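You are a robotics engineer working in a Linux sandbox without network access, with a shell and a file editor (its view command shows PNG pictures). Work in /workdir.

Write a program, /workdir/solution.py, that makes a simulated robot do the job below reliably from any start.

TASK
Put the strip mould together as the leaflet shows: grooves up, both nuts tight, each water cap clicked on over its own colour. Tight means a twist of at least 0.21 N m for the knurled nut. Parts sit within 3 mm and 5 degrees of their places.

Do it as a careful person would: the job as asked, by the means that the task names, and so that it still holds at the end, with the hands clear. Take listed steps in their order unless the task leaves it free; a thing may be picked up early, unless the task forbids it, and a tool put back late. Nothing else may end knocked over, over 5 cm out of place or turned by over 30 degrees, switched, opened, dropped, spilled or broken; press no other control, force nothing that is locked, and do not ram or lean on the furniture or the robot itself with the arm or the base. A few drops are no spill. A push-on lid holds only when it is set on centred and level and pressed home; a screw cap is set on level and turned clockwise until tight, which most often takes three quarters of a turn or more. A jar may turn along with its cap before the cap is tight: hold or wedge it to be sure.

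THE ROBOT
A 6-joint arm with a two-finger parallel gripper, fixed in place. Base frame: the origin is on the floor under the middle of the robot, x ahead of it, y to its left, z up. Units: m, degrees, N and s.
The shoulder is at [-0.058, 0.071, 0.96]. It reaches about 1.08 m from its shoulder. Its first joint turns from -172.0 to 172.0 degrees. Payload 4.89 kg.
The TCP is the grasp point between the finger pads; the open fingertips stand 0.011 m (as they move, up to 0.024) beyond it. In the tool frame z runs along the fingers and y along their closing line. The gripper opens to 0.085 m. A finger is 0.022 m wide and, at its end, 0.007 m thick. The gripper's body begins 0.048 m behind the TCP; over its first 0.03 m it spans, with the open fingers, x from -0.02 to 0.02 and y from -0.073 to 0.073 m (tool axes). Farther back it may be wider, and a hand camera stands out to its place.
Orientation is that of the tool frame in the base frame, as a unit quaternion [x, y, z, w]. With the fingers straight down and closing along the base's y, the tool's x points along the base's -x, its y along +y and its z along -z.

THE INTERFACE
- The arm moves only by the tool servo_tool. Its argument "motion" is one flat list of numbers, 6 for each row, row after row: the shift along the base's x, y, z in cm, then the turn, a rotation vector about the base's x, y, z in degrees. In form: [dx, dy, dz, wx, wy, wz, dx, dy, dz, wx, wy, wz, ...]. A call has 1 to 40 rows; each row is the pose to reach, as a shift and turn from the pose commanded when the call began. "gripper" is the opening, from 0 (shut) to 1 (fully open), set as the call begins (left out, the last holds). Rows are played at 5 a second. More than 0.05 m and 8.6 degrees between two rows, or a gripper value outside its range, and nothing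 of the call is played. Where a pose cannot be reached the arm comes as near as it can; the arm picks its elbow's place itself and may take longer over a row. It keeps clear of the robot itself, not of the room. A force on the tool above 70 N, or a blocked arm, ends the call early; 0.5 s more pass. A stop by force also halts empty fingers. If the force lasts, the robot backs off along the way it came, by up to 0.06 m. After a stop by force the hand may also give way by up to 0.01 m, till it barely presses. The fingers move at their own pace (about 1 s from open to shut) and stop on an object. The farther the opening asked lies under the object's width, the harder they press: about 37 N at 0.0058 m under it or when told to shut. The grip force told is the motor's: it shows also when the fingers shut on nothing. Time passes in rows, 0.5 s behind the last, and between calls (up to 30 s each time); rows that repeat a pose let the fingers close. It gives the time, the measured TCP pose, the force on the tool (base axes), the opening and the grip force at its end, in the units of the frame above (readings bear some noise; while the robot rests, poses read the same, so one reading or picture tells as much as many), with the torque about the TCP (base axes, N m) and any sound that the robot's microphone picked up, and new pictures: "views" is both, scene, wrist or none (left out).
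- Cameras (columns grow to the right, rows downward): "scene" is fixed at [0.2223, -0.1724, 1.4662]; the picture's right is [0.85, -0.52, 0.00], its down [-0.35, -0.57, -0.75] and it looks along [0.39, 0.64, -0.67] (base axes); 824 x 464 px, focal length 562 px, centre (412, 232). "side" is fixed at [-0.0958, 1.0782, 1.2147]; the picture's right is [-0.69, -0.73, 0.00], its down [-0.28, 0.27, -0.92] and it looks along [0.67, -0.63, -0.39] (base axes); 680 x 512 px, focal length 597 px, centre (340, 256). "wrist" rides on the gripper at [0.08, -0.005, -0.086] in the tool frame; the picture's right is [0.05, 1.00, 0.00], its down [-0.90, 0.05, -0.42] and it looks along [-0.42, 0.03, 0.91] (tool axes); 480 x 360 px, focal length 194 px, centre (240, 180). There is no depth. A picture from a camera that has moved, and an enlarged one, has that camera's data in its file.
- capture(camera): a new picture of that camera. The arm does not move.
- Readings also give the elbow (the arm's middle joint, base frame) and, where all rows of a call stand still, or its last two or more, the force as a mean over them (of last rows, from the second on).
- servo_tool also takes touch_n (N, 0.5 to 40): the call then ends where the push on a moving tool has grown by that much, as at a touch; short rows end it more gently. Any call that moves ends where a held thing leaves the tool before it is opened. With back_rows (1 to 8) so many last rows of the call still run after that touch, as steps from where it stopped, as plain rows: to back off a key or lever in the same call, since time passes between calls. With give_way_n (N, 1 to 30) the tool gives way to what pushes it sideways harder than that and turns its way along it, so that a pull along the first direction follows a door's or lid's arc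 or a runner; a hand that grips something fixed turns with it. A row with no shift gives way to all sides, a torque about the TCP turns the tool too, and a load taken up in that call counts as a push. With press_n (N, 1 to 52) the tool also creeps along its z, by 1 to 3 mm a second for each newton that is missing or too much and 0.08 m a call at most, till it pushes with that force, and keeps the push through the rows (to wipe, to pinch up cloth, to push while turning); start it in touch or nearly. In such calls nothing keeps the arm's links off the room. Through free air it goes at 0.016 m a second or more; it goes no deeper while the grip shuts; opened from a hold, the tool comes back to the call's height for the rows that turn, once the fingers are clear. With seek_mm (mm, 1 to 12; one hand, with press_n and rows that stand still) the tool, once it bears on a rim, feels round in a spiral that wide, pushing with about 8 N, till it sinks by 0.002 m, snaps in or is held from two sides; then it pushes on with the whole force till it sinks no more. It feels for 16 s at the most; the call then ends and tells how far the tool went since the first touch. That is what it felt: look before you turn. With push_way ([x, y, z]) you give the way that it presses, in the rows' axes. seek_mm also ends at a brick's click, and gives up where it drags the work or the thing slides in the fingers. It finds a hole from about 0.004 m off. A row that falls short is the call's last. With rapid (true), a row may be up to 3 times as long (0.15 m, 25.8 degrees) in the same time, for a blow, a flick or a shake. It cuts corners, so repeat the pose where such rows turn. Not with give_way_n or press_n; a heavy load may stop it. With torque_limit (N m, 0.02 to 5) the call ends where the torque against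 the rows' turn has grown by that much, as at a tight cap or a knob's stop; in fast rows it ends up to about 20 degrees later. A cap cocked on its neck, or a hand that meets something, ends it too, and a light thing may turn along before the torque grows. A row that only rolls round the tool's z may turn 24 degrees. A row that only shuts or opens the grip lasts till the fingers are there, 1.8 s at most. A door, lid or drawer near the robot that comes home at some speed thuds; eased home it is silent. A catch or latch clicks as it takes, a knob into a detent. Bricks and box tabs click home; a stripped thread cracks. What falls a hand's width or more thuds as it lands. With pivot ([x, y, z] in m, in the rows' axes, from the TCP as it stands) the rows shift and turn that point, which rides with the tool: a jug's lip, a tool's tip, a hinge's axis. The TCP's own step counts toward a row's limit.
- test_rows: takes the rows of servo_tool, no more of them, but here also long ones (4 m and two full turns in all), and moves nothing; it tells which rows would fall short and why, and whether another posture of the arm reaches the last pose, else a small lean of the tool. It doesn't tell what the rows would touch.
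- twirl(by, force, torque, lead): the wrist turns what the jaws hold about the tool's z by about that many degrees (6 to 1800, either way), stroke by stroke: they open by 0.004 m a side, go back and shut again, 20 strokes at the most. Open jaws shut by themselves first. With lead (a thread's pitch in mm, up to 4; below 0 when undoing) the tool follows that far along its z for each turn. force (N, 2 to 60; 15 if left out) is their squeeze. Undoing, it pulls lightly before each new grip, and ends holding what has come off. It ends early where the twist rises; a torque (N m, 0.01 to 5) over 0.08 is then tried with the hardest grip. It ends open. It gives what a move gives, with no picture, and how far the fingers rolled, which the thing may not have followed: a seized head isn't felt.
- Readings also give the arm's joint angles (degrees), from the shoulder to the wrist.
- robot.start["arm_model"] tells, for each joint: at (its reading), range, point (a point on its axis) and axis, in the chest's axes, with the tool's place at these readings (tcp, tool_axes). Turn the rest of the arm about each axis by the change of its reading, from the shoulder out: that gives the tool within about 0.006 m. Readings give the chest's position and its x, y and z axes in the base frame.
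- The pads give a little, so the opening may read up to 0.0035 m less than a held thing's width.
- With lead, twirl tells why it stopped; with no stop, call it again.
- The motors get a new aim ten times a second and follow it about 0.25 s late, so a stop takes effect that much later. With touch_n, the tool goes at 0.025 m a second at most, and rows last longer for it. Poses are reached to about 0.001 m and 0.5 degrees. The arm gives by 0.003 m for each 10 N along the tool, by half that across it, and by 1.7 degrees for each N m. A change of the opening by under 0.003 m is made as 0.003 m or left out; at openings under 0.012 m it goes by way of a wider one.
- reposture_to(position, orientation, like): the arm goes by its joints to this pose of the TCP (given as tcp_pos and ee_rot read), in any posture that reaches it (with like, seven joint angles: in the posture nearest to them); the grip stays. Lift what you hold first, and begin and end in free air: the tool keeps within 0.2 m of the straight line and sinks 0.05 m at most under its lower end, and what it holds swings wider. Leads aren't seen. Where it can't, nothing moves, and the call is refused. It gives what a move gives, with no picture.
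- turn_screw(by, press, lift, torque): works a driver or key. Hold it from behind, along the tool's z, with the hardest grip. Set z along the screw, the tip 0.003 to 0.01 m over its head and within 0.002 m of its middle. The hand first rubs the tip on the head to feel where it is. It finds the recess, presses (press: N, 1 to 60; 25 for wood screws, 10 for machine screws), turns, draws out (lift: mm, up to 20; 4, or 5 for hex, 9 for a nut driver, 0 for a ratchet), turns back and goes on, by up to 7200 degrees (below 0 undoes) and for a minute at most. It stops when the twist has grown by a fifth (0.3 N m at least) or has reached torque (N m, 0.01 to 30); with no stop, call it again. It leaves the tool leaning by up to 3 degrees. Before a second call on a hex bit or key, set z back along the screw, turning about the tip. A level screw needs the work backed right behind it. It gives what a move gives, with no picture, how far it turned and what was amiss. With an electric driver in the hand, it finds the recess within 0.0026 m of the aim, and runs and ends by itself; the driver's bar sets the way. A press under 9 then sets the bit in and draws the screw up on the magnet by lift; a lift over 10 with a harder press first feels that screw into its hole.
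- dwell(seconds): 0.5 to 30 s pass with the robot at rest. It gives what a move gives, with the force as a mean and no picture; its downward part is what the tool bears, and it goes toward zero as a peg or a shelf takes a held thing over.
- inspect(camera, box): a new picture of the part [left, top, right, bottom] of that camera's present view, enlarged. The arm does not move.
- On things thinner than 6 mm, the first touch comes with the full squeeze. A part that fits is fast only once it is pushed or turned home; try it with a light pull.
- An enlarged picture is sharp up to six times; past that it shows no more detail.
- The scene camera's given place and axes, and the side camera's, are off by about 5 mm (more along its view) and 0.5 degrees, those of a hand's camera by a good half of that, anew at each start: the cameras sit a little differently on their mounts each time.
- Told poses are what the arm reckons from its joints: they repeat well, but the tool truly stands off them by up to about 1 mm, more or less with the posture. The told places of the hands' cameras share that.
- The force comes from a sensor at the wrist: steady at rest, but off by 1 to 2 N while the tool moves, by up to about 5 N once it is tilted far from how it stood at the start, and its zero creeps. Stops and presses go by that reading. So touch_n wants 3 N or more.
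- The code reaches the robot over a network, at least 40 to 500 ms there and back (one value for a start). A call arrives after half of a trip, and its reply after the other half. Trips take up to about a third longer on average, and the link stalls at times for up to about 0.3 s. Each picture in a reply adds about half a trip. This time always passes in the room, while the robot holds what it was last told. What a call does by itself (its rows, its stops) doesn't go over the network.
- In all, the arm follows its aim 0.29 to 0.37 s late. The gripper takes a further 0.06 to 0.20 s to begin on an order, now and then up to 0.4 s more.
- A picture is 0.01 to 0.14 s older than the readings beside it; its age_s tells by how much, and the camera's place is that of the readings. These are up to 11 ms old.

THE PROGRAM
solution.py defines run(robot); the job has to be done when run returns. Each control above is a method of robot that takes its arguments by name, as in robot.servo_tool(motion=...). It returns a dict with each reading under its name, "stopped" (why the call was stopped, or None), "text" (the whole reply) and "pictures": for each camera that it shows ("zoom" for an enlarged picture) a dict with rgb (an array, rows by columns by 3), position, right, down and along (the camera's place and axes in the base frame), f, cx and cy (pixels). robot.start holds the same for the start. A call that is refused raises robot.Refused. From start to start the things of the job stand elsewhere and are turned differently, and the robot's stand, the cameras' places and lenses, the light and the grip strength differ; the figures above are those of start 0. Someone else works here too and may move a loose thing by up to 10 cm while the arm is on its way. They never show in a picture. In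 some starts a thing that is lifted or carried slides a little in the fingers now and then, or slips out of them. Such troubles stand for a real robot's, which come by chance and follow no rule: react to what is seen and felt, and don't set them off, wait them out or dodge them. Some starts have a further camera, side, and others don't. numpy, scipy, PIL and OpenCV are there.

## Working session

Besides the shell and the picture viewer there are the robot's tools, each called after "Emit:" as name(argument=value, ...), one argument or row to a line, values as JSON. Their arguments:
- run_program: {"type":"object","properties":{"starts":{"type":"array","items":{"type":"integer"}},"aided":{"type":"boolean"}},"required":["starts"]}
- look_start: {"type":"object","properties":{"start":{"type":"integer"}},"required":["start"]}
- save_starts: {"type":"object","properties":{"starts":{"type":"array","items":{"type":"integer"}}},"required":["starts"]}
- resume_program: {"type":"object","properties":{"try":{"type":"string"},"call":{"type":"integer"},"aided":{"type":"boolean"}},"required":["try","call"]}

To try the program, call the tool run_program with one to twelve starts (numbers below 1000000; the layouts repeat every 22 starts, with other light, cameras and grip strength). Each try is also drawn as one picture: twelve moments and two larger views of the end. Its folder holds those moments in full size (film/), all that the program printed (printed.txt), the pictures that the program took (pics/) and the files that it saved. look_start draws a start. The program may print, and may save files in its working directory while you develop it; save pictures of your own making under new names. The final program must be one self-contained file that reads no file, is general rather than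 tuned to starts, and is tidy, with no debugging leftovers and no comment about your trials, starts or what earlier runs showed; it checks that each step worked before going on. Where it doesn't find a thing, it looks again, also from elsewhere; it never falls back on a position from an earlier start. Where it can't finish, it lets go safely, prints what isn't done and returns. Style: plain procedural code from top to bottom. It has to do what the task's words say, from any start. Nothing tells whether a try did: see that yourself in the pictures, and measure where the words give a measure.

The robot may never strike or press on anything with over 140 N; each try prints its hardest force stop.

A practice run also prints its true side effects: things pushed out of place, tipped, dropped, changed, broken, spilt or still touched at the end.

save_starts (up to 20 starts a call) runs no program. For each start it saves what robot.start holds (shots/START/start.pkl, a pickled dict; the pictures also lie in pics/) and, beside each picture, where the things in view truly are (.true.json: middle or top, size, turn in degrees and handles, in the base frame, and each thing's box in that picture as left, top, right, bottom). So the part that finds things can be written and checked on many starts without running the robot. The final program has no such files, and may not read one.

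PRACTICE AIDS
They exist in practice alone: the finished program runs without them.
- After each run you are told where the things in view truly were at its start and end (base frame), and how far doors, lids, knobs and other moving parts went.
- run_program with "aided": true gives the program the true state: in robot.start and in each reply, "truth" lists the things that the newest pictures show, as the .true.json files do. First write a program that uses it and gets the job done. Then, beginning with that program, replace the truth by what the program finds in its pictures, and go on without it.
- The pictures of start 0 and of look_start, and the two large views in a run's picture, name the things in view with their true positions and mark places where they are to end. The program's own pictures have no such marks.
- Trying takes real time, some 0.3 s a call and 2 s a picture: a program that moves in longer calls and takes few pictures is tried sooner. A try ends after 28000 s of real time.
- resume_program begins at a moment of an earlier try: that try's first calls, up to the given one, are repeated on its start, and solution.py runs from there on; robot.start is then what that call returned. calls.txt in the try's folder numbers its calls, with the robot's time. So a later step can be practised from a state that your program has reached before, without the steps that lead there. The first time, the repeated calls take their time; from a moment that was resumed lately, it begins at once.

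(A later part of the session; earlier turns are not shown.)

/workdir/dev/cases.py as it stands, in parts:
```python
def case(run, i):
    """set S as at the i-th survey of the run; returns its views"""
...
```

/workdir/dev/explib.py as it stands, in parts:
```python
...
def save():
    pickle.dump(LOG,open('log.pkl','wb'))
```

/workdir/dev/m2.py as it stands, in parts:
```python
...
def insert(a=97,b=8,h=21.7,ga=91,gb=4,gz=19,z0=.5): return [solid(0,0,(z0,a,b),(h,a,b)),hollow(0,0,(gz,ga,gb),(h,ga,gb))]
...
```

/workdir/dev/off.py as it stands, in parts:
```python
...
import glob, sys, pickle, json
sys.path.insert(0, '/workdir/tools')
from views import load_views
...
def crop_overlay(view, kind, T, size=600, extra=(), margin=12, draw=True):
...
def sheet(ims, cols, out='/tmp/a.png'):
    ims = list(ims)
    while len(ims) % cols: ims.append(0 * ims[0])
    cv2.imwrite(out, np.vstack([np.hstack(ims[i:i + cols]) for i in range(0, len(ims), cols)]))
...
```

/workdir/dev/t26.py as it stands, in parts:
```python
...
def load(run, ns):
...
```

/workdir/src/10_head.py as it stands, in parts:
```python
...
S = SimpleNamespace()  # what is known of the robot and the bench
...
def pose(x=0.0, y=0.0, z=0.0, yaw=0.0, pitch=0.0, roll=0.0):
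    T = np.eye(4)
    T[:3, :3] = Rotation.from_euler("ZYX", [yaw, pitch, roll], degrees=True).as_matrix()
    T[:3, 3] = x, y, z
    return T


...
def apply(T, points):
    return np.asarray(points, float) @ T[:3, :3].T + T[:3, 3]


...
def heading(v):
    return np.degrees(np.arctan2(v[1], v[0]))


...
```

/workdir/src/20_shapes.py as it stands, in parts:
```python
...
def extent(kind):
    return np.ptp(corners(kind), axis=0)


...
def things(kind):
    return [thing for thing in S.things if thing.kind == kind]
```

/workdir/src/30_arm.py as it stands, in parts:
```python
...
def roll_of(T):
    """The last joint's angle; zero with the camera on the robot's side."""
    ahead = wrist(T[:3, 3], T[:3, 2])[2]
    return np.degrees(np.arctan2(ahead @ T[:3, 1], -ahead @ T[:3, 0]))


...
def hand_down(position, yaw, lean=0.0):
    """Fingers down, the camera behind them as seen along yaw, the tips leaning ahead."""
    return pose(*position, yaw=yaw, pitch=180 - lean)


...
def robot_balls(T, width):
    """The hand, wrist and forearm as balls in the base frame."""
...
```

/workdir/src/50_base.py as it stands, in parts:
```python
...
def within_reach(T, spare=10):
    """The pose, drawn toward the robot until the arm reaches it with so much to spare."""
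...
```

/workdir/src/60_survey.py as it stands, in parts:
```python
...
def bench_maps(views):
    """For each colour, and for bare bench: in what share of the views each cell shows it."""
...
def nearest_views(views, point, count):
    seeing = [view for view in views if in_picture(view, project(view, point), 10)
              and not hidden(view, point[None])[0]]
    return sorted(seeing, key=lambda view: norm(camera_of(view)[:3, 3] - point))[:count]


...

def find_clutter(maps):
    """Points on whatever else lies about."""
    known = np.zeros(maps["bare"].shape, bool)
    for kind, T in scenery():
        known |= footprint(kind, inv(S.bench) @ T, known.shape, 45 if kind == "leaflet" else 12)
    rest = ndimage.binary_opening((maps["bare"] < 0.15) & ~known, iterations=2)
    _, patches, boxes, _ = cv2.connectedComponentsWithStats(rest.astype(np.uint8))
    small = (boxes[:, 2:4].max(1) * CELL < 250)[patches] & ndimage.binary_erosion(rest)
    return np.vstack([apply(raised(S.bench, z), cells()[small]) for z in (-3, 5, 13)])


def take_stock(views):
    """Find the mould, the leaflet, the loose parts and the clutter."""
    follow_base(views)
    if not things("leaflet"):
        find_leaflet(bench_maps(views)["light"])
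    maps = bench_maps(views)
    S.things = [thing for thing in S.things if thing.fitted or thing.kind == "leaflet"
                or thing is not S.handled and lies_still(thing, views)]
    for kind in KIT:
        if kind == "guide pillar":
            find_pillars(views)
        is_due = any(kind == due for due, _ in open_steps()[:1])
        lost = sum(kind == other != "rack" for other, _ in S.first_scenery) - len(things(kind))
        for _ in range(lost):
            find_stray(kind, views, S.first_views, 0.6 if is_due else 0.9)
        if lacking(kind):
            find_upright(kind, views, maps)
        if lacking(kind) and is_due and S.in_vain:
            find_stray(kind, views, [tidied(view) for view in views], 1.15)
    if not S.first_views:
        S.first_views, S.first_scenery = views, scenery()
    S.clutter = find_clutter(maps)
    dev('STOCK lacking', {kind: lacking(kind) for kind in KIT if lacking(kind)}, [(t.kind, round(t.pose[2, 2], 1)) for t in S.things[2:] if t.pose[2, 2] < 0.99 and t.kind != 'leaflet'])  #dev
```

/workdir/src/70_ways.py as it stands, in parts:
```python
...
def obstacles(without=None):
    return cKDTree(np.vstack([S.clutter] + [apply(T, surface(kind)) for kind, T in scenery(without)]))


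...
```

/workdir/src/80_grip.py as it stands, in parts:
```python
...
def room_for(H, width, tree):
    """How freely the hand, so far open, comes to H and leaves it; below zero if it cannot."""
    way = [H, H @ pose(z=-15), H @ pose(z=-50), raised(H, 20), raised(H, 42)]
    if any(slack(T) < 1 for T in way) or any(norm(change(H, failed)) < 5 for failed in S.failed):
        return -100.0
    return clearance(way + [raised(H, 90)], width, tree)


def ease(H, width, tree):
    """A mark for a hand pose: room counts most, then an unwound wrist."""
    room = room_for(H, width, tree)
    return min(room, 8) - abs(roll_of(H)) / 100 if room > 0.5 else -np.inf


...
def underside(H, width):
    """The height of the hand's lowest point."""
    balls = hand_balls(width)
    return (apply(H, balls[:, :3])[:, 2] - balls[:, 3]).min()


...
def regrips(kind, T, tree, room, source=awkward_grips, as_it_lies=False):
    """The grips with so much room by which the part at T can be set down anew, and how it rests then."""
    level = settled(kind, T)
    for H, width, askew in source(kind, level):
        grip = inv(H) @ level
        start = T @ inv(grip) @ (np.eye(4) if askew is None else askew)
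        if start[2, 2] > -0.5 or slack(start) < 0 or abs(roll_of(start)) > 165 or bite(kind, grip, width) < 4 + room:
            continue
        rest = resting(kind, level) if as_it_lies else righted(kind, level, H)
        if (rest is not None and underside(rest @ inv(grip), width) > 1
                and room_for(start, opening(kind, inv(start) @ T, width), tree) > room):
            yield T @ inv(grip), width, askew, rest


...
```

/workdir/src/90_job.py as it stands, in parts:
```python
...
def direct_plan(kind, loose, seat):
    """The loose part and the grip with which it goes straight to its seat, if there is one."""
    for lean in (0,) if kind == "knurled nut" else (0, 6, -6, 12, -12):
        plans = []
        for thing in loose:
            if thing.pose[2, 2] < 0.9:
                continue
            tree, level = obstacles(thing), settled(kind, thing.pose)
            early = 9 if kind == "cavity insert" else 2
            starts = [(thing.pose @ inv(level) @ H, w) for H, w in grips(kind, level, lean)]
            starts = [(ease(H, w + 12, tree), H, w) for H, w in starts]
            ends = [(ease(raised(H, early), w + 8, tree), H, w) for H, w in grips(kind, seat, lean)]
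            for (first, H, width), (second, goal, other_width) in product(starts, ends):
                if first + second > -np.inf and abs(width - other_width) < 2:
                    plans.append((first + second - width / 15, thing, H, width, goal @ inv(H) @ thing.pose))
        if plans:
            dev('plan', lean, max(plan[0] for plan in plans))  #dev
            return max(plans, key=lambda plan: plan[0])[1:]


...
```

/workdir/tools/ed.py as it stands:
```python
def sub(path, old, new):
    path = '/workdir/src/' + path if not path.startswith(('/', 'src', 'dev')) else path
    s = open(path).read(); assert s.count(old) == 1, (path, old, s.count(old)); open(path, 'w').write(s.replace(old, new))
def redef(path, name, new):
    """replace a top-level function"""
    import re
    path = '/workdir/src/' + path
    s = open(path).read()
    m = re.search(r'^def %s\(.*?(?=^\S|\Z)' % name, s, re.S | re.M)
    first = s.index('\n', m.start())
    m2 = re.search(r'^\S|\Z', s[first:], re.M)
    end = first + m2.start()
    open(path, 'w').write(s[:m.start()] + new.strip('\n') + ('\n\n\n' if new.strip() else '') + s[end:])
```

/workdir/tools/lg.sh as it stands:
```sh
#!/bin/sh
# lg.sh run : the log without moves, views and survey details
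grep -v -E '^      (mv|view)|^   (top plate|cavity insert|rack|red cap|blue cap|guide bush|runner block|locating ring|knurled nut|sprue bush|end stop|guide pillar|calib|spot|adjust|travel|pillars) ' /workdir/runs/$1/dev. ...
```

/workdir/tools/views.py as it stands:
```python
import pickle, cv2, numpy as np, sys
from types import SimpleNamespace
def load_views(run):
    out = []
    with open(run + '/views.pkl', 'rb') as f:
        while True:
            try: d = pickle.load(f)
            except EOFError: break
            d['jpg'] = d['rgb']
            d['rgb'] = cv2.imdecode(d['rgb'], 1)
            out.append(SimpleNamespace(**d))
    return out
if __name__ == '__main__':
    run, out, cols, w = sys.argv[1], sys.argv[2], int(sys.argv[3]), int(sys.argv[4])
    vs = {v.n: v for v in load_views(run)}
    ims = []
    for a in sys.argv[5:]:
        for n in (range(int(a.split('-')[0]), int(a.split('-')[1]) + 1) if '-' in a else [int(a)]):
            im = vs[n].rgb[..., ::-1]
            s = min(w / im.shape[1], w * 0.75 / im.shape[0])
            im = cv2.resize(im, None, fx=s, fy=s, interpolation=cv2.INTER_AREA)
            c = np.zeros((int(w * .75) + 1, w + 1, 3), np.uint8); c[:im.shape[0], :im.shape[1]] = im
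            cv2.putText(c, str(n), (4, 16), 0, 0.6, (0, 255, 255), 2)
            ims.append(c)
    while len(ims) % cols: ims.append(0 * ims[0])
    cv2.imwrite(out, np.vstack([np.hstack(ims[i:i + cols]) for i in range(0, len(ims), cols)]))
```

View /tmp/a.png

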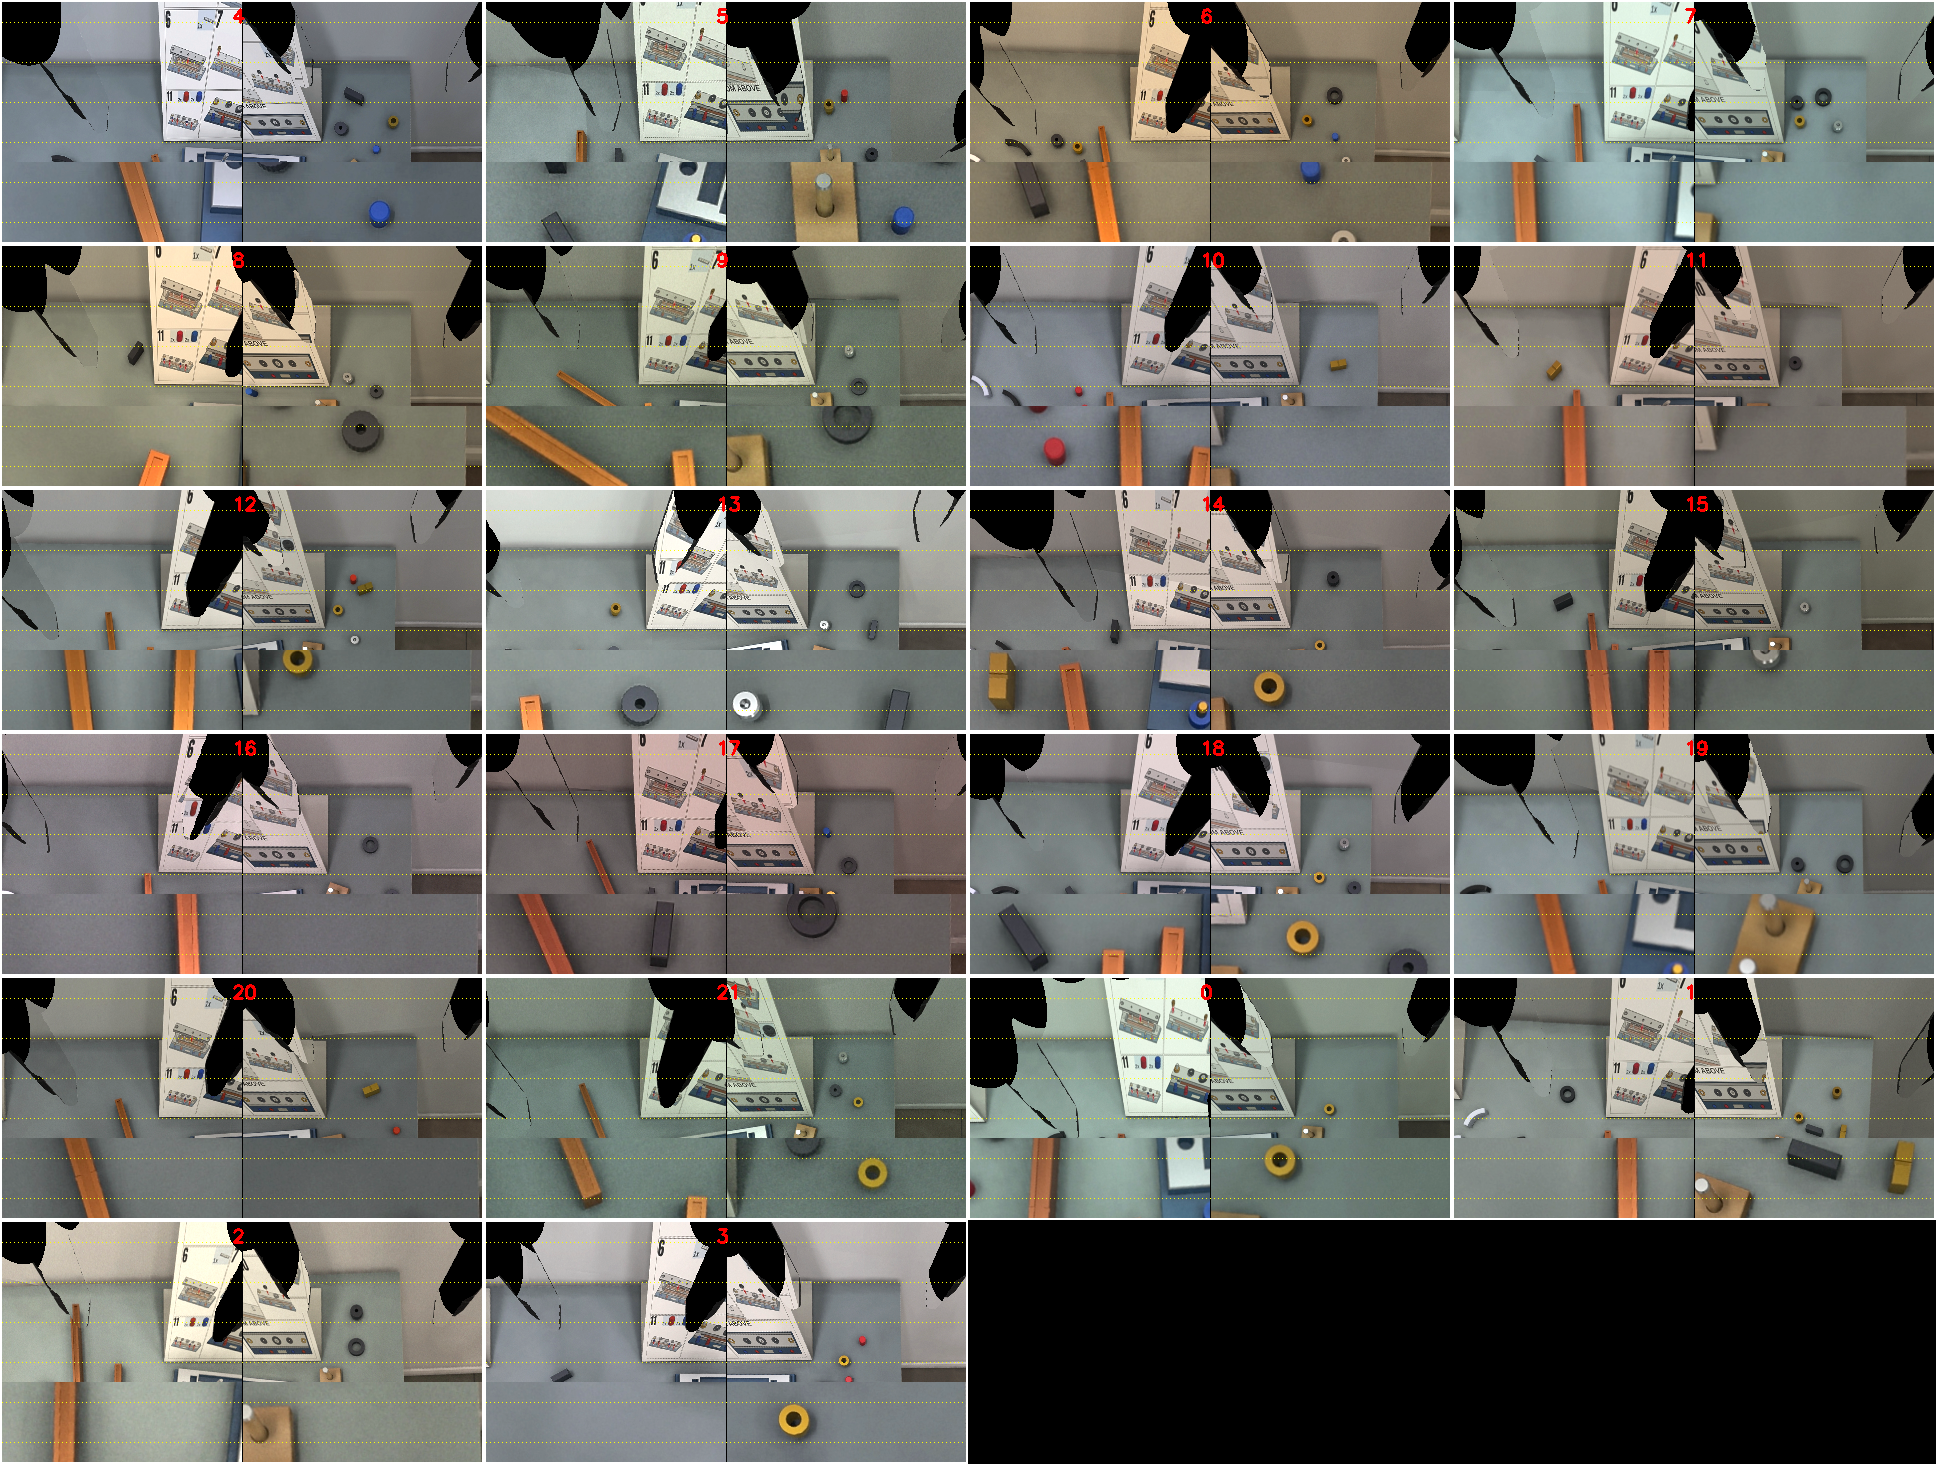

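```bash
cd /workdir && cat > dev/t33.py <<'E'
exec(open('/workdir/dev/off.py').read()); exec(open('/workdir/dev/cases.py').read())
views = case('035_start106', 5)
card = things('leaflet')[0].pose
C = pose(*card[:3, 3], heading(card[:, 0]))
p = apply(S.base, [359.6, 212.5, 110])
for yaw in range(0, 360, 15):
    H = hand_down(p, yaw)
    if 60 < roll_of(H) < 130:
        b = robot_balls(H, 85); q = apply(inv(C), b[:, :3]); y = q[:, 1] + b[:, 3]
        print(yaw, roll_of(H).round(), y.max().round(), q[y.argmax()].round(), b[y.argmax(), 3], apply(inv(S.base), apply(pose(*apply(S.base, [362.1, 217.3, 11.1]), yaw), [-30, 0, 100])).round())
E
python3 dev/t33.py; grep -n "1166" runs/035_start106/calls.txt | cut -c1-300; sed -n 238,246p runs/035_start106/dev.log | cut -c1-330;  sed -n 222,237p runs/035_start106/dev.log | cut -c1-200; sed -n 424,434p runs/035_start106/dev.log | cut -c1-330
```

```text
225 122.0 214.0 [267. 189. 203.] 25.0 [340. 237. 111.]
240 107.0 202.0 [357. 191. 148.] 11.0 [335. 231. 111.]
255 92.0 206.0 [340. 195. 148.] 11.0 [333. 223. 111.]
270 77.0 206.0 [340. 195. 148.] 11.0 [332. 216. 111.]
285 62.0 205.0 [323. 194. 148.] 11.0 [334. 208. 111.]
811:811 1166.5 s servo_tool
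1166:1166 1872.9 s servo_tool
===== cavity insert [ 0. 20.]
   plan 6 0.838
   travel height 133.187 stops 1 1
      mv t=333 n=25 {'gripper': 0.318} p [-53.7 -20.8 112.2] err [-0.27  0.05  0.09 -0.23  0.02 -0.11] F [-0.4 -0.8 -0.1] T [ 0.1  -0.04 -0.01] w 26.9 g 0
      view 35 (1080, 480) f 960 real 727
   there cavity insert 0.541 [-0.15 -0.24  0.   -0.    0.   -0.01]
      mv t=337 n=11 {'touch_n': 6} p [-56.5 -19.   76.9] err [ 1.76 -0.48 14.5  -0.23  0.02 -0.1 ] F [ 0.4 -0.3 -0.3] T [ 0.04  0.   -0.01] w 26.9 g 0 stopped in row 10: the force on the tool changed by as much as was asked; the commanded pose now lies on the row's line, as far along as the tool got
TROUBLE the fingers met something
      mv t=339 n=5 {} p [-56.5 -19.   76.7] err [ 0.35  0.18 -0.23 -0.22  0.02 -0.1 ] F [ 0.6 -0.6  0. ] T [ 0.02  0.   -0.01] w 26.9 g 0
   lump cavity insert 0.64 0.688 [-60.2 -17.1  33.2] [-0.   -0.01  1.  ] False
   lump cavity insert 0.2 -0.086 [-196.   -92.4   25. ] [-0.08  0.02 -1.  ] True
   travel height 150.0 stops 1 1
      mv t=302 n=27 {'gripper': 1.0} p [-35.4  -0.2 133.2] err [-0.33  0.44 -0.01 -0.1   0.05 -0.1 ] F [-0.1 -0.   0.2] T [-0.02 -0.    0.  ] w 84.9 g 0
      view 32 (720, 960) f 800 real 666
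   travel height 133.177 stops 1 1
      mv t=308 n=19 {'gripper': 1.0} p [-50.8 -45.6 133.7] err [ 0.01 -0.06  0.49  0.25 -0.07 -0.07] F [ 0.1  0.2 -0.5] T [-0.03  0.05  0.  ] w 84.9 g 0
      view 33 (720, 960) f 800 real 672
   travel height 133.202 stops 1 1
      mv t=315 n=19 {'gripper': 1.0} p [-90.3 -18.2 133.4] err [-0.16  0.55  0.19 -0.25  0.07  0.16] F [ 0.1 -0.6 -0.3] T [0.09 0.04 0.  ] w 84.9 g 0
      view 34 (720, 480) f 640 real 676
   STRAY cavity insert 0.73 0.655 [-60.4 -17.1  33.3] [ 0. -0.  1.] False
   pillar -45 0.469
   pillar 0 0.493
   pillar 45 0.172
   STOCK lacking {} []
===== cavity insert [ 0. 20.]
   plan -12 0.632
   travel height 132.719 stops 1 1
      mv t=712 n=11 {'gripper': 0.318} p [-46.7 -23.9 112.2] err [-0.05  0.64  0.24  0.11 -0.21  0.14] F [ 0.  -0.4 -0.5] T [0.04 0.02 0.  ] w 27.6 g 0
      view 68 (1440, 480) f 960 real 1882
   there cavity insert 0.643 [-0.05  0.42  0.    0.   -0.    0.03]
      mv t=717 n=11 {'touch_n': 6} p [-54.7 -19.   64.3] err [ 1.23  0.19  1.23  0.25 -0.24 -0.06] F [ 3.8 -0.6  1.5] T [ 0.09 -0.   -0.06] w 27.6 g 1
      mv t=719 n=1 {'gripper': 0.0} p [-54.1 -20.   63.6] err [ 1.79 -0.88  0.53 -0.17 -0.23 -0.17] F [ 5.7 -2.5  1.4] T [ 0.17  0.21 -0.08] w 16.8 g 41
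      view 69 (1440, 480) f 800 real 1891
   there cavity insert 0.667 [ 0.5  -0.15  0.   -0.    0.   -0.14]
   grip -0.188 [ 1.55  0.11  0.84 -0.04  0.28 -0.04]
```

```bash
cd /workdir && cat > dev/t33.py <<'E'
exec(open('/workdir/dev/off.py').read()); exec(open('/workdir/dev/cases.py').read())
views = case('035_start106', 5)
card = things('leaflet')[0].pose
C = pose(*card[:3, 3], heading(card[:, 0]))
centre = apply(S.base, [362.1, 217.3, 11.1])
for yaw in range(0, 360, 15):
    H = within_reach(hand_down(apply(pose(*centre, yaw), [-30, 0, 100]), yaw))
    b = robot_balls(H, 85); q = apply(inv(C), b[:, :3]); y = q[:, 1] + b[:, 3]
    print(yaw, roll_of(H).round(), y.max().round(), q[y.argmax()].round(), b[y.argmax(), 3], apply(inv(S.base), H[:3, 3]).round(), round(room_for(H, 85, obstacles())))
E
python3 dev/t33.py
```

```text
0 -13.0 175.0 [335. 148. 223.] 27.0 [364. 187. 111.] 28
15 -29.0 174.0 [332. 147. 223.] 27.0 [372. 189. 111.] 37
30 -44.0 173.0 [329. 146. 223.] 27.0 [379. 192. 111.] 49
45 -59.0 177.0 [395. 166. 149.] 11.0 [384. 197. 111.] 106
60 -75.0 192.0 [385. 181. 149.] 11.0 [389. 204. 111.] 106
75 -90.0 203.0 [372. 192. 149.] 11.0 [391. 211. 111.] 106
90 -105.0 211.0 [372. 200. 149.] 11.0 [392. 219. 111.] 106
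105 -120.0 208.0 [354. 197. 149.] 11.0 [390. 217. 111.] 106
120 -134.0 205.0 [433. 180. 204.] 25.0 [386. 214. 111.] 106
135 -149.0 228.0 [413. 203. 204.] 25.0 [381. 220. 111.] 106
150 -164.0 236.0 [388. 211. 204.] 25.0 [375. 214. 111.] 49
165 175.0 -163.0 [ 336. -188.  204.] 25.0 [ 359. -193.  111.] -100
180 167.0 249.0 [328. 224. 204.] 25.0 [360. 217. 111.] 25
195 153.0 243.0 [298. 218. 204.] 25.0 [353. 216. 111.] 18
210 138.0 240.0 [271. 215. 204.] 25.0 [346. 222. 111.] 16
225 124.0 220.0 [248. 195. 204.] 25.0 [340. 217. 111.] 20
240 109.0 211.0 [333. 200. 149.] 11.0 [335. 221. 111.] 4
255 94.0 207.0 [314. 196. 149.] 11.0 [333. 213. 111.] -14
270 79.0 210.0 [312. 199. 149.] 11.0 [332. 216. 111.] -16
285 64.0 202.0 [297. 191. 149.] 11.0 [334. 208. 111.] -20
300 49.0 190.0 [284. 179. 149.] 11.0 [337. 201. 111.] -7
315 33.0 175.0 [275. 164. 149.] 11.0 [342. 195. 111.] 21
330 18.0 173.0 [341. 146. 223.] 27.0 [349. 191. 111.] 18
345 2.0 174.0 [339. 147. 223.] 27.0 [356. 188. 111.] 20
```

```bash
cd /workdir && python3 - <<'E'
import sys; sys.path.insert(0,'/workdir/tools')
from ed import *
sub('80_grip.py', '''        if (rest is not None and underside(rest @ inv(grip), width) > 1
''', '''        if (rest is not None and min(underside(rest @ inv(grip), width), underside(start, width) - S.table) > 1
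''')
sub('80_grip.py', '''def ease(H, width, tree):''', '''def ease(H, width, tree, least=0.5):''')
sub('80_grip.py', '''if room > 0.5 else -np.inf''', '''if room > least else -np.inf''')
sub('90_job.py', '''(ease(H, w + 12, tree), H, w) for H, w in starts]''', '''(ease(H, w + 12, tree, 3 if thing.astray else 0.5), H, w) for H, w in starts]''')
sub('60_survey.py', '''def find_clutter(maps):''', '''def backdrop():
    """Points on the back of the leaflet's stand and on the wall right behind it."""
    half = extent("leaflet")[0] / 2 - 5
    back = [(x, 0.87 * half - 0.22 * z, z) for x in np.linspace(-half, half, 50) for z in np.arange(0, 1.3 * half, 8)]
    wall = product(range(-700, 700, 10), [0.87 * half + 25], range(0, 500, 10))
    return apply(things("leaflet")[0].pose @ pose(roll=25), [*back, *wall])


def find_clutter(maps):''')
sub('60_survey.py', '''    S.clutter = find_clutter(maps)''', '''    S.clutter = np.vstack([find_clutter(maps), backdrop()])''')
E
tools/lg.sh 035_start108 | grep -n -A40 "DROP guide pillar" | grep -v still | head -70; cat dev/t28.py; cat dev/t26.py
```

```text
160:DROP guide pillar [126. -16. 49.] 5 18
161-TROUBLE dropped on purpose
162- follow base 0.67 [0.08 1.74 0. 0. 0. 0. ]
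176- lump guide pillar 0.696 0.259 [238.4 -85.5 7.3] [ 0.75 0.66 -0.01] True
177- lump guide pillar 0.686 0.255 [ 217.4 -113.7 6.3] [0.52 0.85 0. ] True
178- lump guide pillar 0.684 0.215 [192.8 -92. 6.2] [ 0.7 0.72 -0. ] True
179- lump guide pillar 0.656 0.296 [222.2 -8.1 10.5] [-0.45 0.87 0.19] True
180- lump guide pillar 0.2 -0.006 [203.9 -2.1 44.7] [0.02 0.01 1. ] True
181- STOCK lacking {'rack': 1, 'guide pillar': 1} []
182-===== guide pillar [-136. 0.]
183- plan 0 15.077
184- there guide pillar 0.709 [ 0.79 -0.27 0. 0. 0. 0. ]
185- there guide pillar 0.543 [-0.23 0.04 0. 0. 0. 0. ]
186- grip 0.177 [-0.04 0.17 0.13 0. 0. 0. ]
187- load guide pillar 0.729 [ 0.17 0.23 -0.01 -0. 0.03 -0. ] 0.744 [ 0.47 0.23 -0.53 -0. -0.12 -0. ]
188- base 0.571 [ 0.35 0.18 -0.03 0. 0. 0.01]
189- LOWERED guide pillar (0, 0) [ 0.15 0.1 -0.17 0.01 -0.12 -0.07] -0.167
190- seated guide pillar 0.731 [0. 0. 0. 0. 0. 0.]
191-===== guide pillar [136. 0.]
192-TROUBLE no guide pillar is found
193- follow base 0.631 [-0.16 0.06 0. 0. 0. 0.02]
"""replay the finder on every survey of some dev runs (no close-ups)"""
exec(open('dev/off.py').read()); exec(open('dev/cases.py').read())
def close_ups(thing): return nearest_views(views, thing.pose[:3, 3], 4)[2:]
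_dev = dev
def dev(*a):
    if a[0] in ('lump', 'STRAY'): _dev(*a)
for run in sys.argv[1:]:
    run, _, only = run.partition(':')
    for i in (map(int, only.split(',')) if only else range(1, 9)):
        views = case(run, i)
        if views is None: break
        print(run, i, S.handled and S.handled.kind, flush=True)
        take_stock(views)
exec(open('dev/off.py').read())
def load(run, ns):
    out = {}
    with open('/workdir/runs/' + run + '/views.pkl', 'rb') as f:
        while len(out) < len(ns):
            d = pickle.load(f)
            if d['n'] in ns: d['rgb'] = cv2.imdecode(d['rgb'], 1); out[d['n']] = SimpleNamespace(**d)
    d, sh = pickle.load(open('/workdir/runs/' + run + '/stock.pkl', 'rb'))
    S.__dict__.clear(); S.__dict__.update(d); SHAPES['leaflet'] = sh['leaflet']
    S.__dict__.update(out[ns[-1]].state); S.skins = {}
    return [out[n] for n in ns]
def strays(run):
    out = []; n = 0
    for l in open('/workdir/runs/' + run + '/dev.log'):
        w = l.split()
        if w and w[0] == 'view': n = int(w[1])
        if w and w[0] == 'STRAY': out.append(n)
    return out
if __name__ == '__main__' and sys.argv[0].endswith('t26.py'):
    run = sys.argv[1]; n = strays(run)[int(sys.argv[2])]
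    vs = load(run, [n - 2, n - 1, n]); th = S.things[-1]
    sheet([crop_overlay(v, th.kind, th.pose, 420, margin=80) for v in vs], 3)
```

```bash
cd /workdir && grep -n -B22 -A6 "DROP guide pillar" runs/035_start108/dev.log | cut -c1-300; tools/lg.sh 035_start108 | sed -n 160,300p | grep -v "still [^r]" | head -70; cat > dev/t34.py <<'E'
exec(open('/workdir/dev/off.py').read()); exec(open('/workdir/dev/cases.py').read())
run = sys.argv[1]; at = eval(sys.argv[3]); ims = []
for i in eval(sys.argv[2]):
    views = case(run, i)
    ims += [crop_overlay(v, 'red cap', S.base @ pose(*at), 480, margin=int(sys.argv[4]), draw=False) for v in nearest_views(views, apply(S.base, at), 3)]
sheet(ims, 3)
E
grep -c "follow base" runs/035_start108/dev.log; grep -n -E "follow base|DROP" runs/035_start108/dev.log
```

```text
481-   base 0.429 [ 1.47  0.02 -0.01  0.    0.   -0.02]
482-      mv t=569 n=1 {} p [113.2   0.5  59.5] err [-0.35  0.13 -0.24  0.24 -0.1  -0.02] F [ 0.1  1.1 -1.9] T [-0.16  0.03  0.02] w 46.1 g 23
483-      mv t=571 n=9 {'touch_n': 10} p [113.5   0.7  44.4] err [-0.05  0.33  2.17 -0.   -0.02 -0.02] F [0.4 0.1 2. ] T [-0.15  0.03  0.05] w 46.1 g 23
484-   LOWERED end stop (0, 0) [-0.05  0.33  0.17 -0.   -0.02 -0.02] 0.173
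485-      mv t=572 n=1 {'gripper': 0.636} p [113.5   0.7  42.3] err [-0.05  0.33  0.07  0.   -0.18 -0.02] F [0.3 0.7 0. ] T [-0.11  0.04  0.02] w 54.4 g 0
486-      mv t=574 n=5 {} p [113.4   0.5  88. ] err [-0.15  0.11  0.77  0.08 -0.09 -0.02] F [ 0.1  1.  -1.1] T [-0.15  0.01  0.01] w 54.4 g 0
487-      view 80 (360, 480) f 1068 real 1580
488-   seated end stop 0.682 [-0.5  0.5  0.   0.   0.   0. ]
489-===== guide pillar [-136.    0.]
490-   plan 0 15.082
491-   travel height 114.865 stops 1 1
492-      mv t=580 n=17 {'gripper': 0.263} p [201.8  -2.1 115. ] err [0.19 0.28 0.13 0.23 0.01 0.01] F [-0.8  0.7 -0.8] T [-0.09 -0.15  0.02] w 22.4 g 0
493-      view 81 (360, 480) f 890 real 1590
494-   there guide pillar 0.672 [ 0.77 -0.33  0.    0.    0.    0.  ]
495-      mv t=583 n=11 {'touch_n': 6} p [202.8  -2.9  64.9] err [ 0.42 -0.18  0.03  0.23  0.01  0.01] F [-0.4  0.6 -0.5] T [-0.1  -0.06  0.02] w 22.4 g 0
496-      mv t=584 n=1 {'gripper': 0.0} p [202.8  -2.9  65. ] err [ 0.42 -0.18  0.13  0.23  0.01  0.01] F [-0.3  0.6 -0.3] T [-0.08 -0.07  0.02] w 12.5 g 23
497-      view 82 (360, 480) f 712 real 1593
498-   there guide pillar 0.749 [-0.5  -0.41  0.    0.    0.    0.  ]
499-   grip 0.177 [0.35 0.56 0.13 0.   0.   0.  ]
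500-      mv t=586 n=5 {} p [202.6  -2.8  83. ] err [ 0.2  -0.08  0.12  0.22  0.01  0.01] F [ 0.1  0.8 -1.3] T [-0.12 -0.    0.01] w 12.5 g 23
501-   travel height 109.675 stops 1 2
502-      mv t=589 n=5 {} p [126.2 -15.5 110.2] err [-0.17  0.36  0.52  0.11 -0.1  -0.2 ] F [-0.4  0.9 -1.8] T [-0.12 -0.03  0.02] w 12.5 g 23
503:DROP guide pillar [126. -16.  49.] 5 18
504-      mv t=591 n=3 {'gripper': 0.265} p [ 12.9 -35.1 110.3] err [ 0.48  0.45  0.62  0.28 -0.3   0.24] F [-0.6  1.1 -1. ] T [-0.16 -0.06 -0.01] w 22.4 g 0
505-      mv t=592 n=3 {'gripper': 0.0} p [ 13.  -35.  134.9] err [ 0.56  0.53  0.19 -0.18  0.22  0.23] F [-0.8  0.7 -0.8] T [-0.12 -0.12  0.01] w 0.0 g 16
506-      mv t=593 n=2 {} p [ 13.  -34.9 134.7] err [ 0.53  0.6  -0.02 -0.17  0.21  0.22] F [-0.8  0.5 -0.9] T [-0.09 -0.15  0.  ] w 0.0 g 16
507-TROUBLE dropped on purpose
508-      mv t=595 n=5 {} p [ 13.  -34.9 134.7] err [ 0.5   0.57 -0.02 -0.16  0.2   0.21] F [-0.7  0.5 -0.9] T [-0.08 -0.1   0.01] w 0.0 g 17
509-      mv t=596 n=4 {} p [ 12.9 -35.2 164.5] err [ 0.37  0.24 -0.22 -0.15  0.19  0.2 ] F [-0.7  0.4 -0.4] T [-0.06 -0.09  0.03] w 0.0 g 18
DROP guide pillar [126. -16. 49.] 5 18
TROUBLE dropped on purpose
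 follow base 0.67 [0.08 1.74 0. 0. 0. 0. ]
 still rack 0.414 [-0.1 -0.5 0. 0. 0. -0.9]
 still red cap 0.673 [0.1 0. 0. 0. 0. 0. ]
 still red cap 0.607 [-0. 0. 0. 0. 0. 0.]
 lump guide pillar 0.696 0.259 [238.4 -85.5 7.3] [ 0.75 0.66 -0.01] True
 lump guide pillar 0.686 0.255 [ 217.4 -113.7 6.3] [0.52 0.85 0. ] True
 lump guide pillar 0.684 0.215 [192.8 -92. 6.2] [ 0.7 0.72 -0. ] True
 lump guide pillar 0.656 0.296 [222.2 -8.1 10.5] [-0.45 0.87 0.19] True
 lump guide pillar 0.2 -0.006 [203.9 -2.1 44.7] [0.02 0.01 1. ] True
 STOCK lacking {'rack': 1, 'guide pillar': 1} []
===== guide pillar [-136. 0.]
 plan 0 15.077
 there guide pillar 0.709 [ 0.79 -0.27 0. 0. 0. 0. ]
 there guide pillar 0.543 [-0.23 0.04 0. 0. 0. 0. ]
 grip 0.177 [-0.04 0.17 0.13 0. 0. 0. ]
 load guide pillar 0.729 [ 0.17 0.23 -0.01 -0. 0.03 -0. ] 0.744 [ 0.47 0.23 -0.53 -0. -0.12 -0. ]
 base 0.571 [ 0.35 0.18 -0.03 0. 0. 0.01]
 LOWERED guide pillar (0, 0) [ 0.15 0.1 -0.17 0.01 -0.12 -0.07] -0.167
 seated guide pillar 0.731 [0. 0. 0. 0. 0. 0.]
===== guide pillar [136. 0.]
TROUBLE no guide pillar is found
 follow base 0.631 [-0.16 0.06 0. 0. 0. 0.02]
 still red cap 0.737 [ 0. -0.1 0. 0. 0. 0. ]
 still red cap 0.735 [ 0. -0. 0. 0. 0. 0.]
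 pillar -45 0.191
 pillar 0 0.181
 pillar 45 0.159
 lump guide pillar 0.667 0.069 [ 419.6 -324.9 51.9] [0.74 0.25 0.63] False
 lump guide pillar 0.647 0.062 [ -84.9 -259.3 -2.7] [-0.25 -0.97 0. ] True
 lump guide pillar 0.642 0.061 [ -62.3 -260.6 -2.5] [-0.75 0.66 -0. ] True
 lump guide pillar 0.621 0.059 [ -89.1 -259. -2.4] [0.8 0.6 0.03] True
 STRAY guide pillar 0.667 0.058 [ 411.6 -319.5 29.7] [-0. 0. 1.] True
 lump guide pillar 0.794 0.343 [ 365.1 -284.4 6.2] [ 1. -0.09 0. ] False
 lump guide pillar 0.73 0.293 [ 342. -283. 6.2] [-0.8 0.6 -0. ] False
 lump guide pillar 0.656 0.193 [ -89.7 -258. 6.2] [ 0.97 0.25 -0. ] False
 lump guide pillar 0.632 0.06 [ -89.2 -259. -2.3] [-0.72 0.7 0.03] False
 STRAY guide pillar 0.794 -0.052 [ 389.2 -264. 1.6] [-0.25 0.95 0.19] False
 STOCK lacking {'guide pillar': 1} []
===== guide pillar [136. 0.]
TROUBLE no guide pillar is found
 follow base 0.533 [ 0.1 0.11 0. 0. 0. -0.01]
 still red cap 0.732 [ 0.1 -0.1 0. 0. 0. 0. ]
 still red cap 0.712 [0. 0.1 0. 0. 0. 0. ]
 still rack 0.545 [-0.2 0.5 0. 0. 0. 0.2]
 pillar -45 0.155
 pillar 0 0.188
 pillar 45 0.202
 lump guide pillar 0.577 0.094 [ -40.8 -262. -1.6] [0.6 0.8 0.01] True
 lump guide pillar 0.52 0.143 [-149.4 -256.4 29.7] [-0. 0. 1.] True
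 lump guide pillar 0.493 0.129 [ -39.8 -262.9 29.7] [0. 0. 1.] True
 lump guide pillar 0.475 0.251 [ -84.3 -259.8 6.2] [-0.85 0.53 -0. ] True
 lump guide pillar 0.761 0.284 [-371.6 -255.4 6.3] [ 0.5 -0.86 -0. ] False
 lump guide pillar 0.738 0.253 [-325.4 -259.5 29.2] [-0.08 0.08 0.99] False
 lump guide pillar 0.736 -0.04 [ 249.7 -280.2 71.1] [ 0.29 -0.58 0.76] True
 lump guide pillar 0.725 0.176 [ 389.6 -263.6 -5. ] [-0.87 -0.5 0.01] False
 STOCK lacking {'guide pillar': 1} []
===== guide pillar [136. 0.]
TROUBLE no guide pillar is found
 follow base 0.683 [-0.18 -0.36 0. 0. 0. 0.01]
 still red cap 0.747 [ 0.1 -0.2 0. 0. 0. 0. ]
 still red cap 0.7 [-0.1 0.1 0. 0. 0. 0. ]
 still rack 0.501 [-0.2 0.2 0. 0. 0. 0.1]
 pillar -45 0.169
 pillar 0 0.161
 pillar 45 0.176
 lump guide pillar 0.574 0.167 [ -45. -260.7 29.7] [-0. -0. 1.] True
 lump guide pillar 0.537 0.025 [-121. -256.9 -2.6] [-0.88 -0.48 -0.01] True
 lump guide pillar 0.522 0.286 [ -63.8 -260. 6.2] [-0.04 1. 0. ] True
9
52:   follow base 0.647 [-0.13  0.39  0.    0.    0.    0.  ]
195:DROP cavity insert [-167.  -13.   48.] 9 21
219:   follow base 0.622 [-0.39  0.93  0.    0.    0.    0.02]
320:   follow base 0.699 [-0.38  0.99  0.    0.    0.    0.1 ]
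414:   follow base 0.649 [-0.41  0.3   0.    0.    0.   -0.01]
503:DROP guide pillar [126. -16.  49.] 5 18
527:   follow base 0.67 [0.08 1.74 0.   0.   0.   0.  ]
607:   follow base 0.631 [-0.16  0.06  0.    0.    0.    0.02]
686:   follow base 0.533 [ 0.1   0.11  0.    0.    0.   -0.01]
739:   follow base 0.683 [-0.18 -0.36  0.    0.    0.    0.01]
812:   follow base 0.615 [-0.11  0.3   0.    0.    0.    0.01]
```

```bash
cd /workdir && python3 dev/t34.py 035_start108 "(4,6)" "(150,-7,20)" 130
```

```text
(no output)
```

View /tmp/a.png

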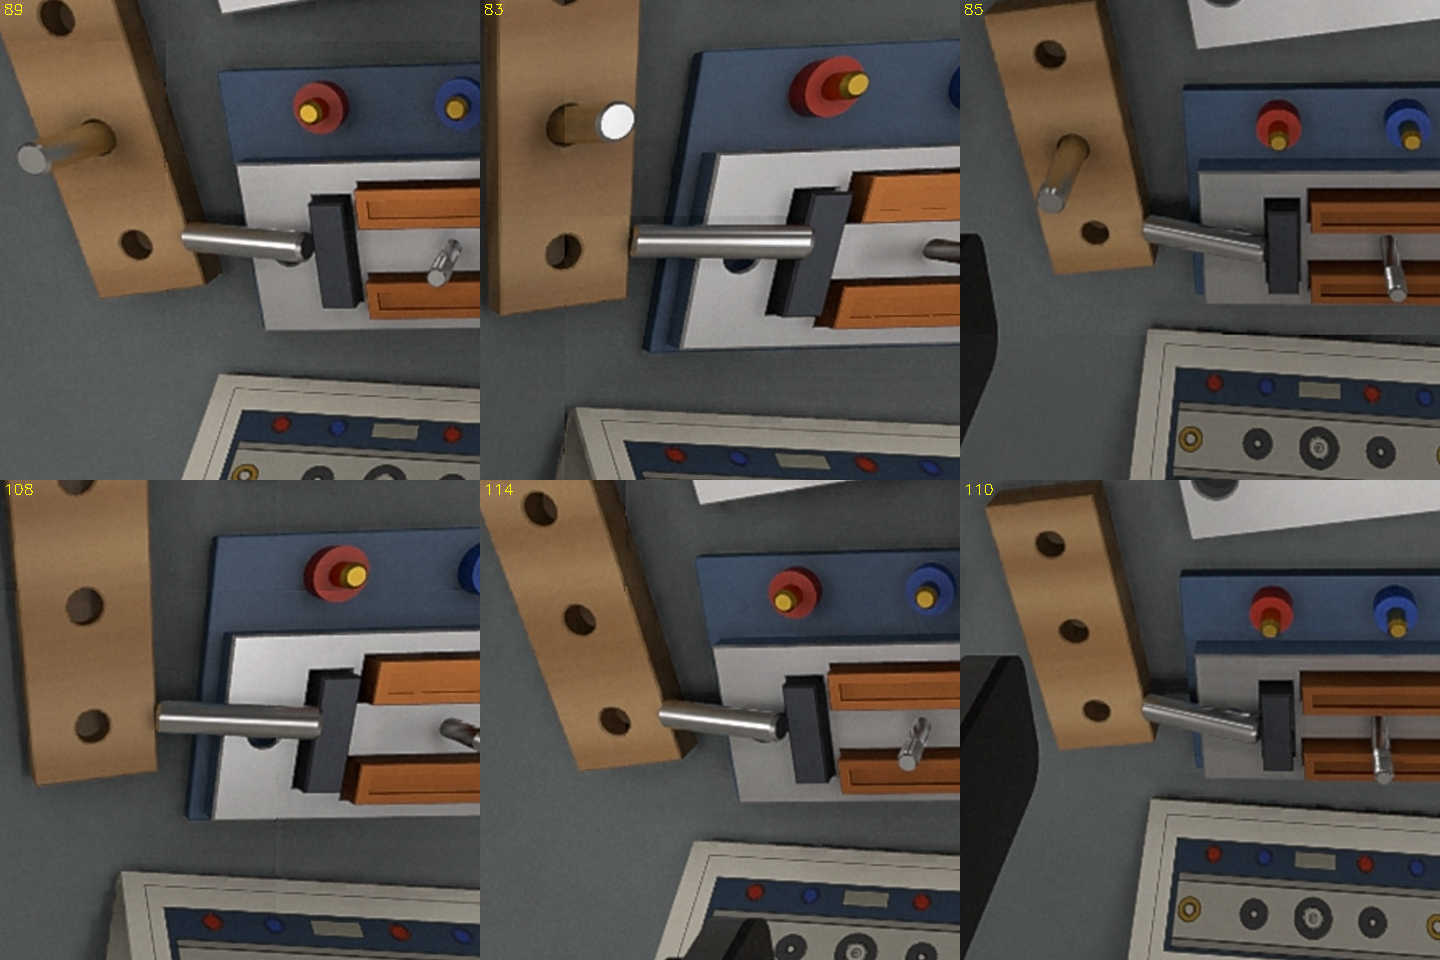

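```bash
cd /workdir && cat > dev/t35.py <<'E'
exec(open('/workdir/dev/off.py').read()); exec(open('/workdir/dev/cases.py').read())
ims = []
for k in range(92, 114):
    run = glob.glob(f'/workdir/runs/03[45]_start{k}')[0].split('/')[-1]
    views = case(run, 0)
    d, sh = pickle.load(open('/workdir/runs/' + run + '/stock.pkl', 'rb')); S.things = d['things']
    bare = bench_maps(views)['bare']
    np.save(f'/tmp/bare{k}.npy', bare)
    patches = ndimage.label(ndimage.binary_opening(bare > 0.6, iterations=3))[0]
    top = patches == np.bincount(patches[patches > 0]).argmax()
    hull = cv2.convexHull(np.argwhere(top)[:, ::-1].astype(np.int32))
    im = cv2.cvtColor((bare * 255).astype(np.uint8), cv2.COLOR_GRAY2BGR)
    cv2.polylines(im, [hull], True, (0, 0, 255), 2)
    ims.append(cv2.copyMakeBorder(cv2.resize(im[::-1], None, fx=0.6, fy=0.6, interpolation=cv2.INTER_AREA), 2, 2, 2, 2, cv2.BORDER_CONSTANT, value=(0, 255, 0)))
sheet(ims, 5)
E
python3 dev/t35.py
```

```text
(no output)
```

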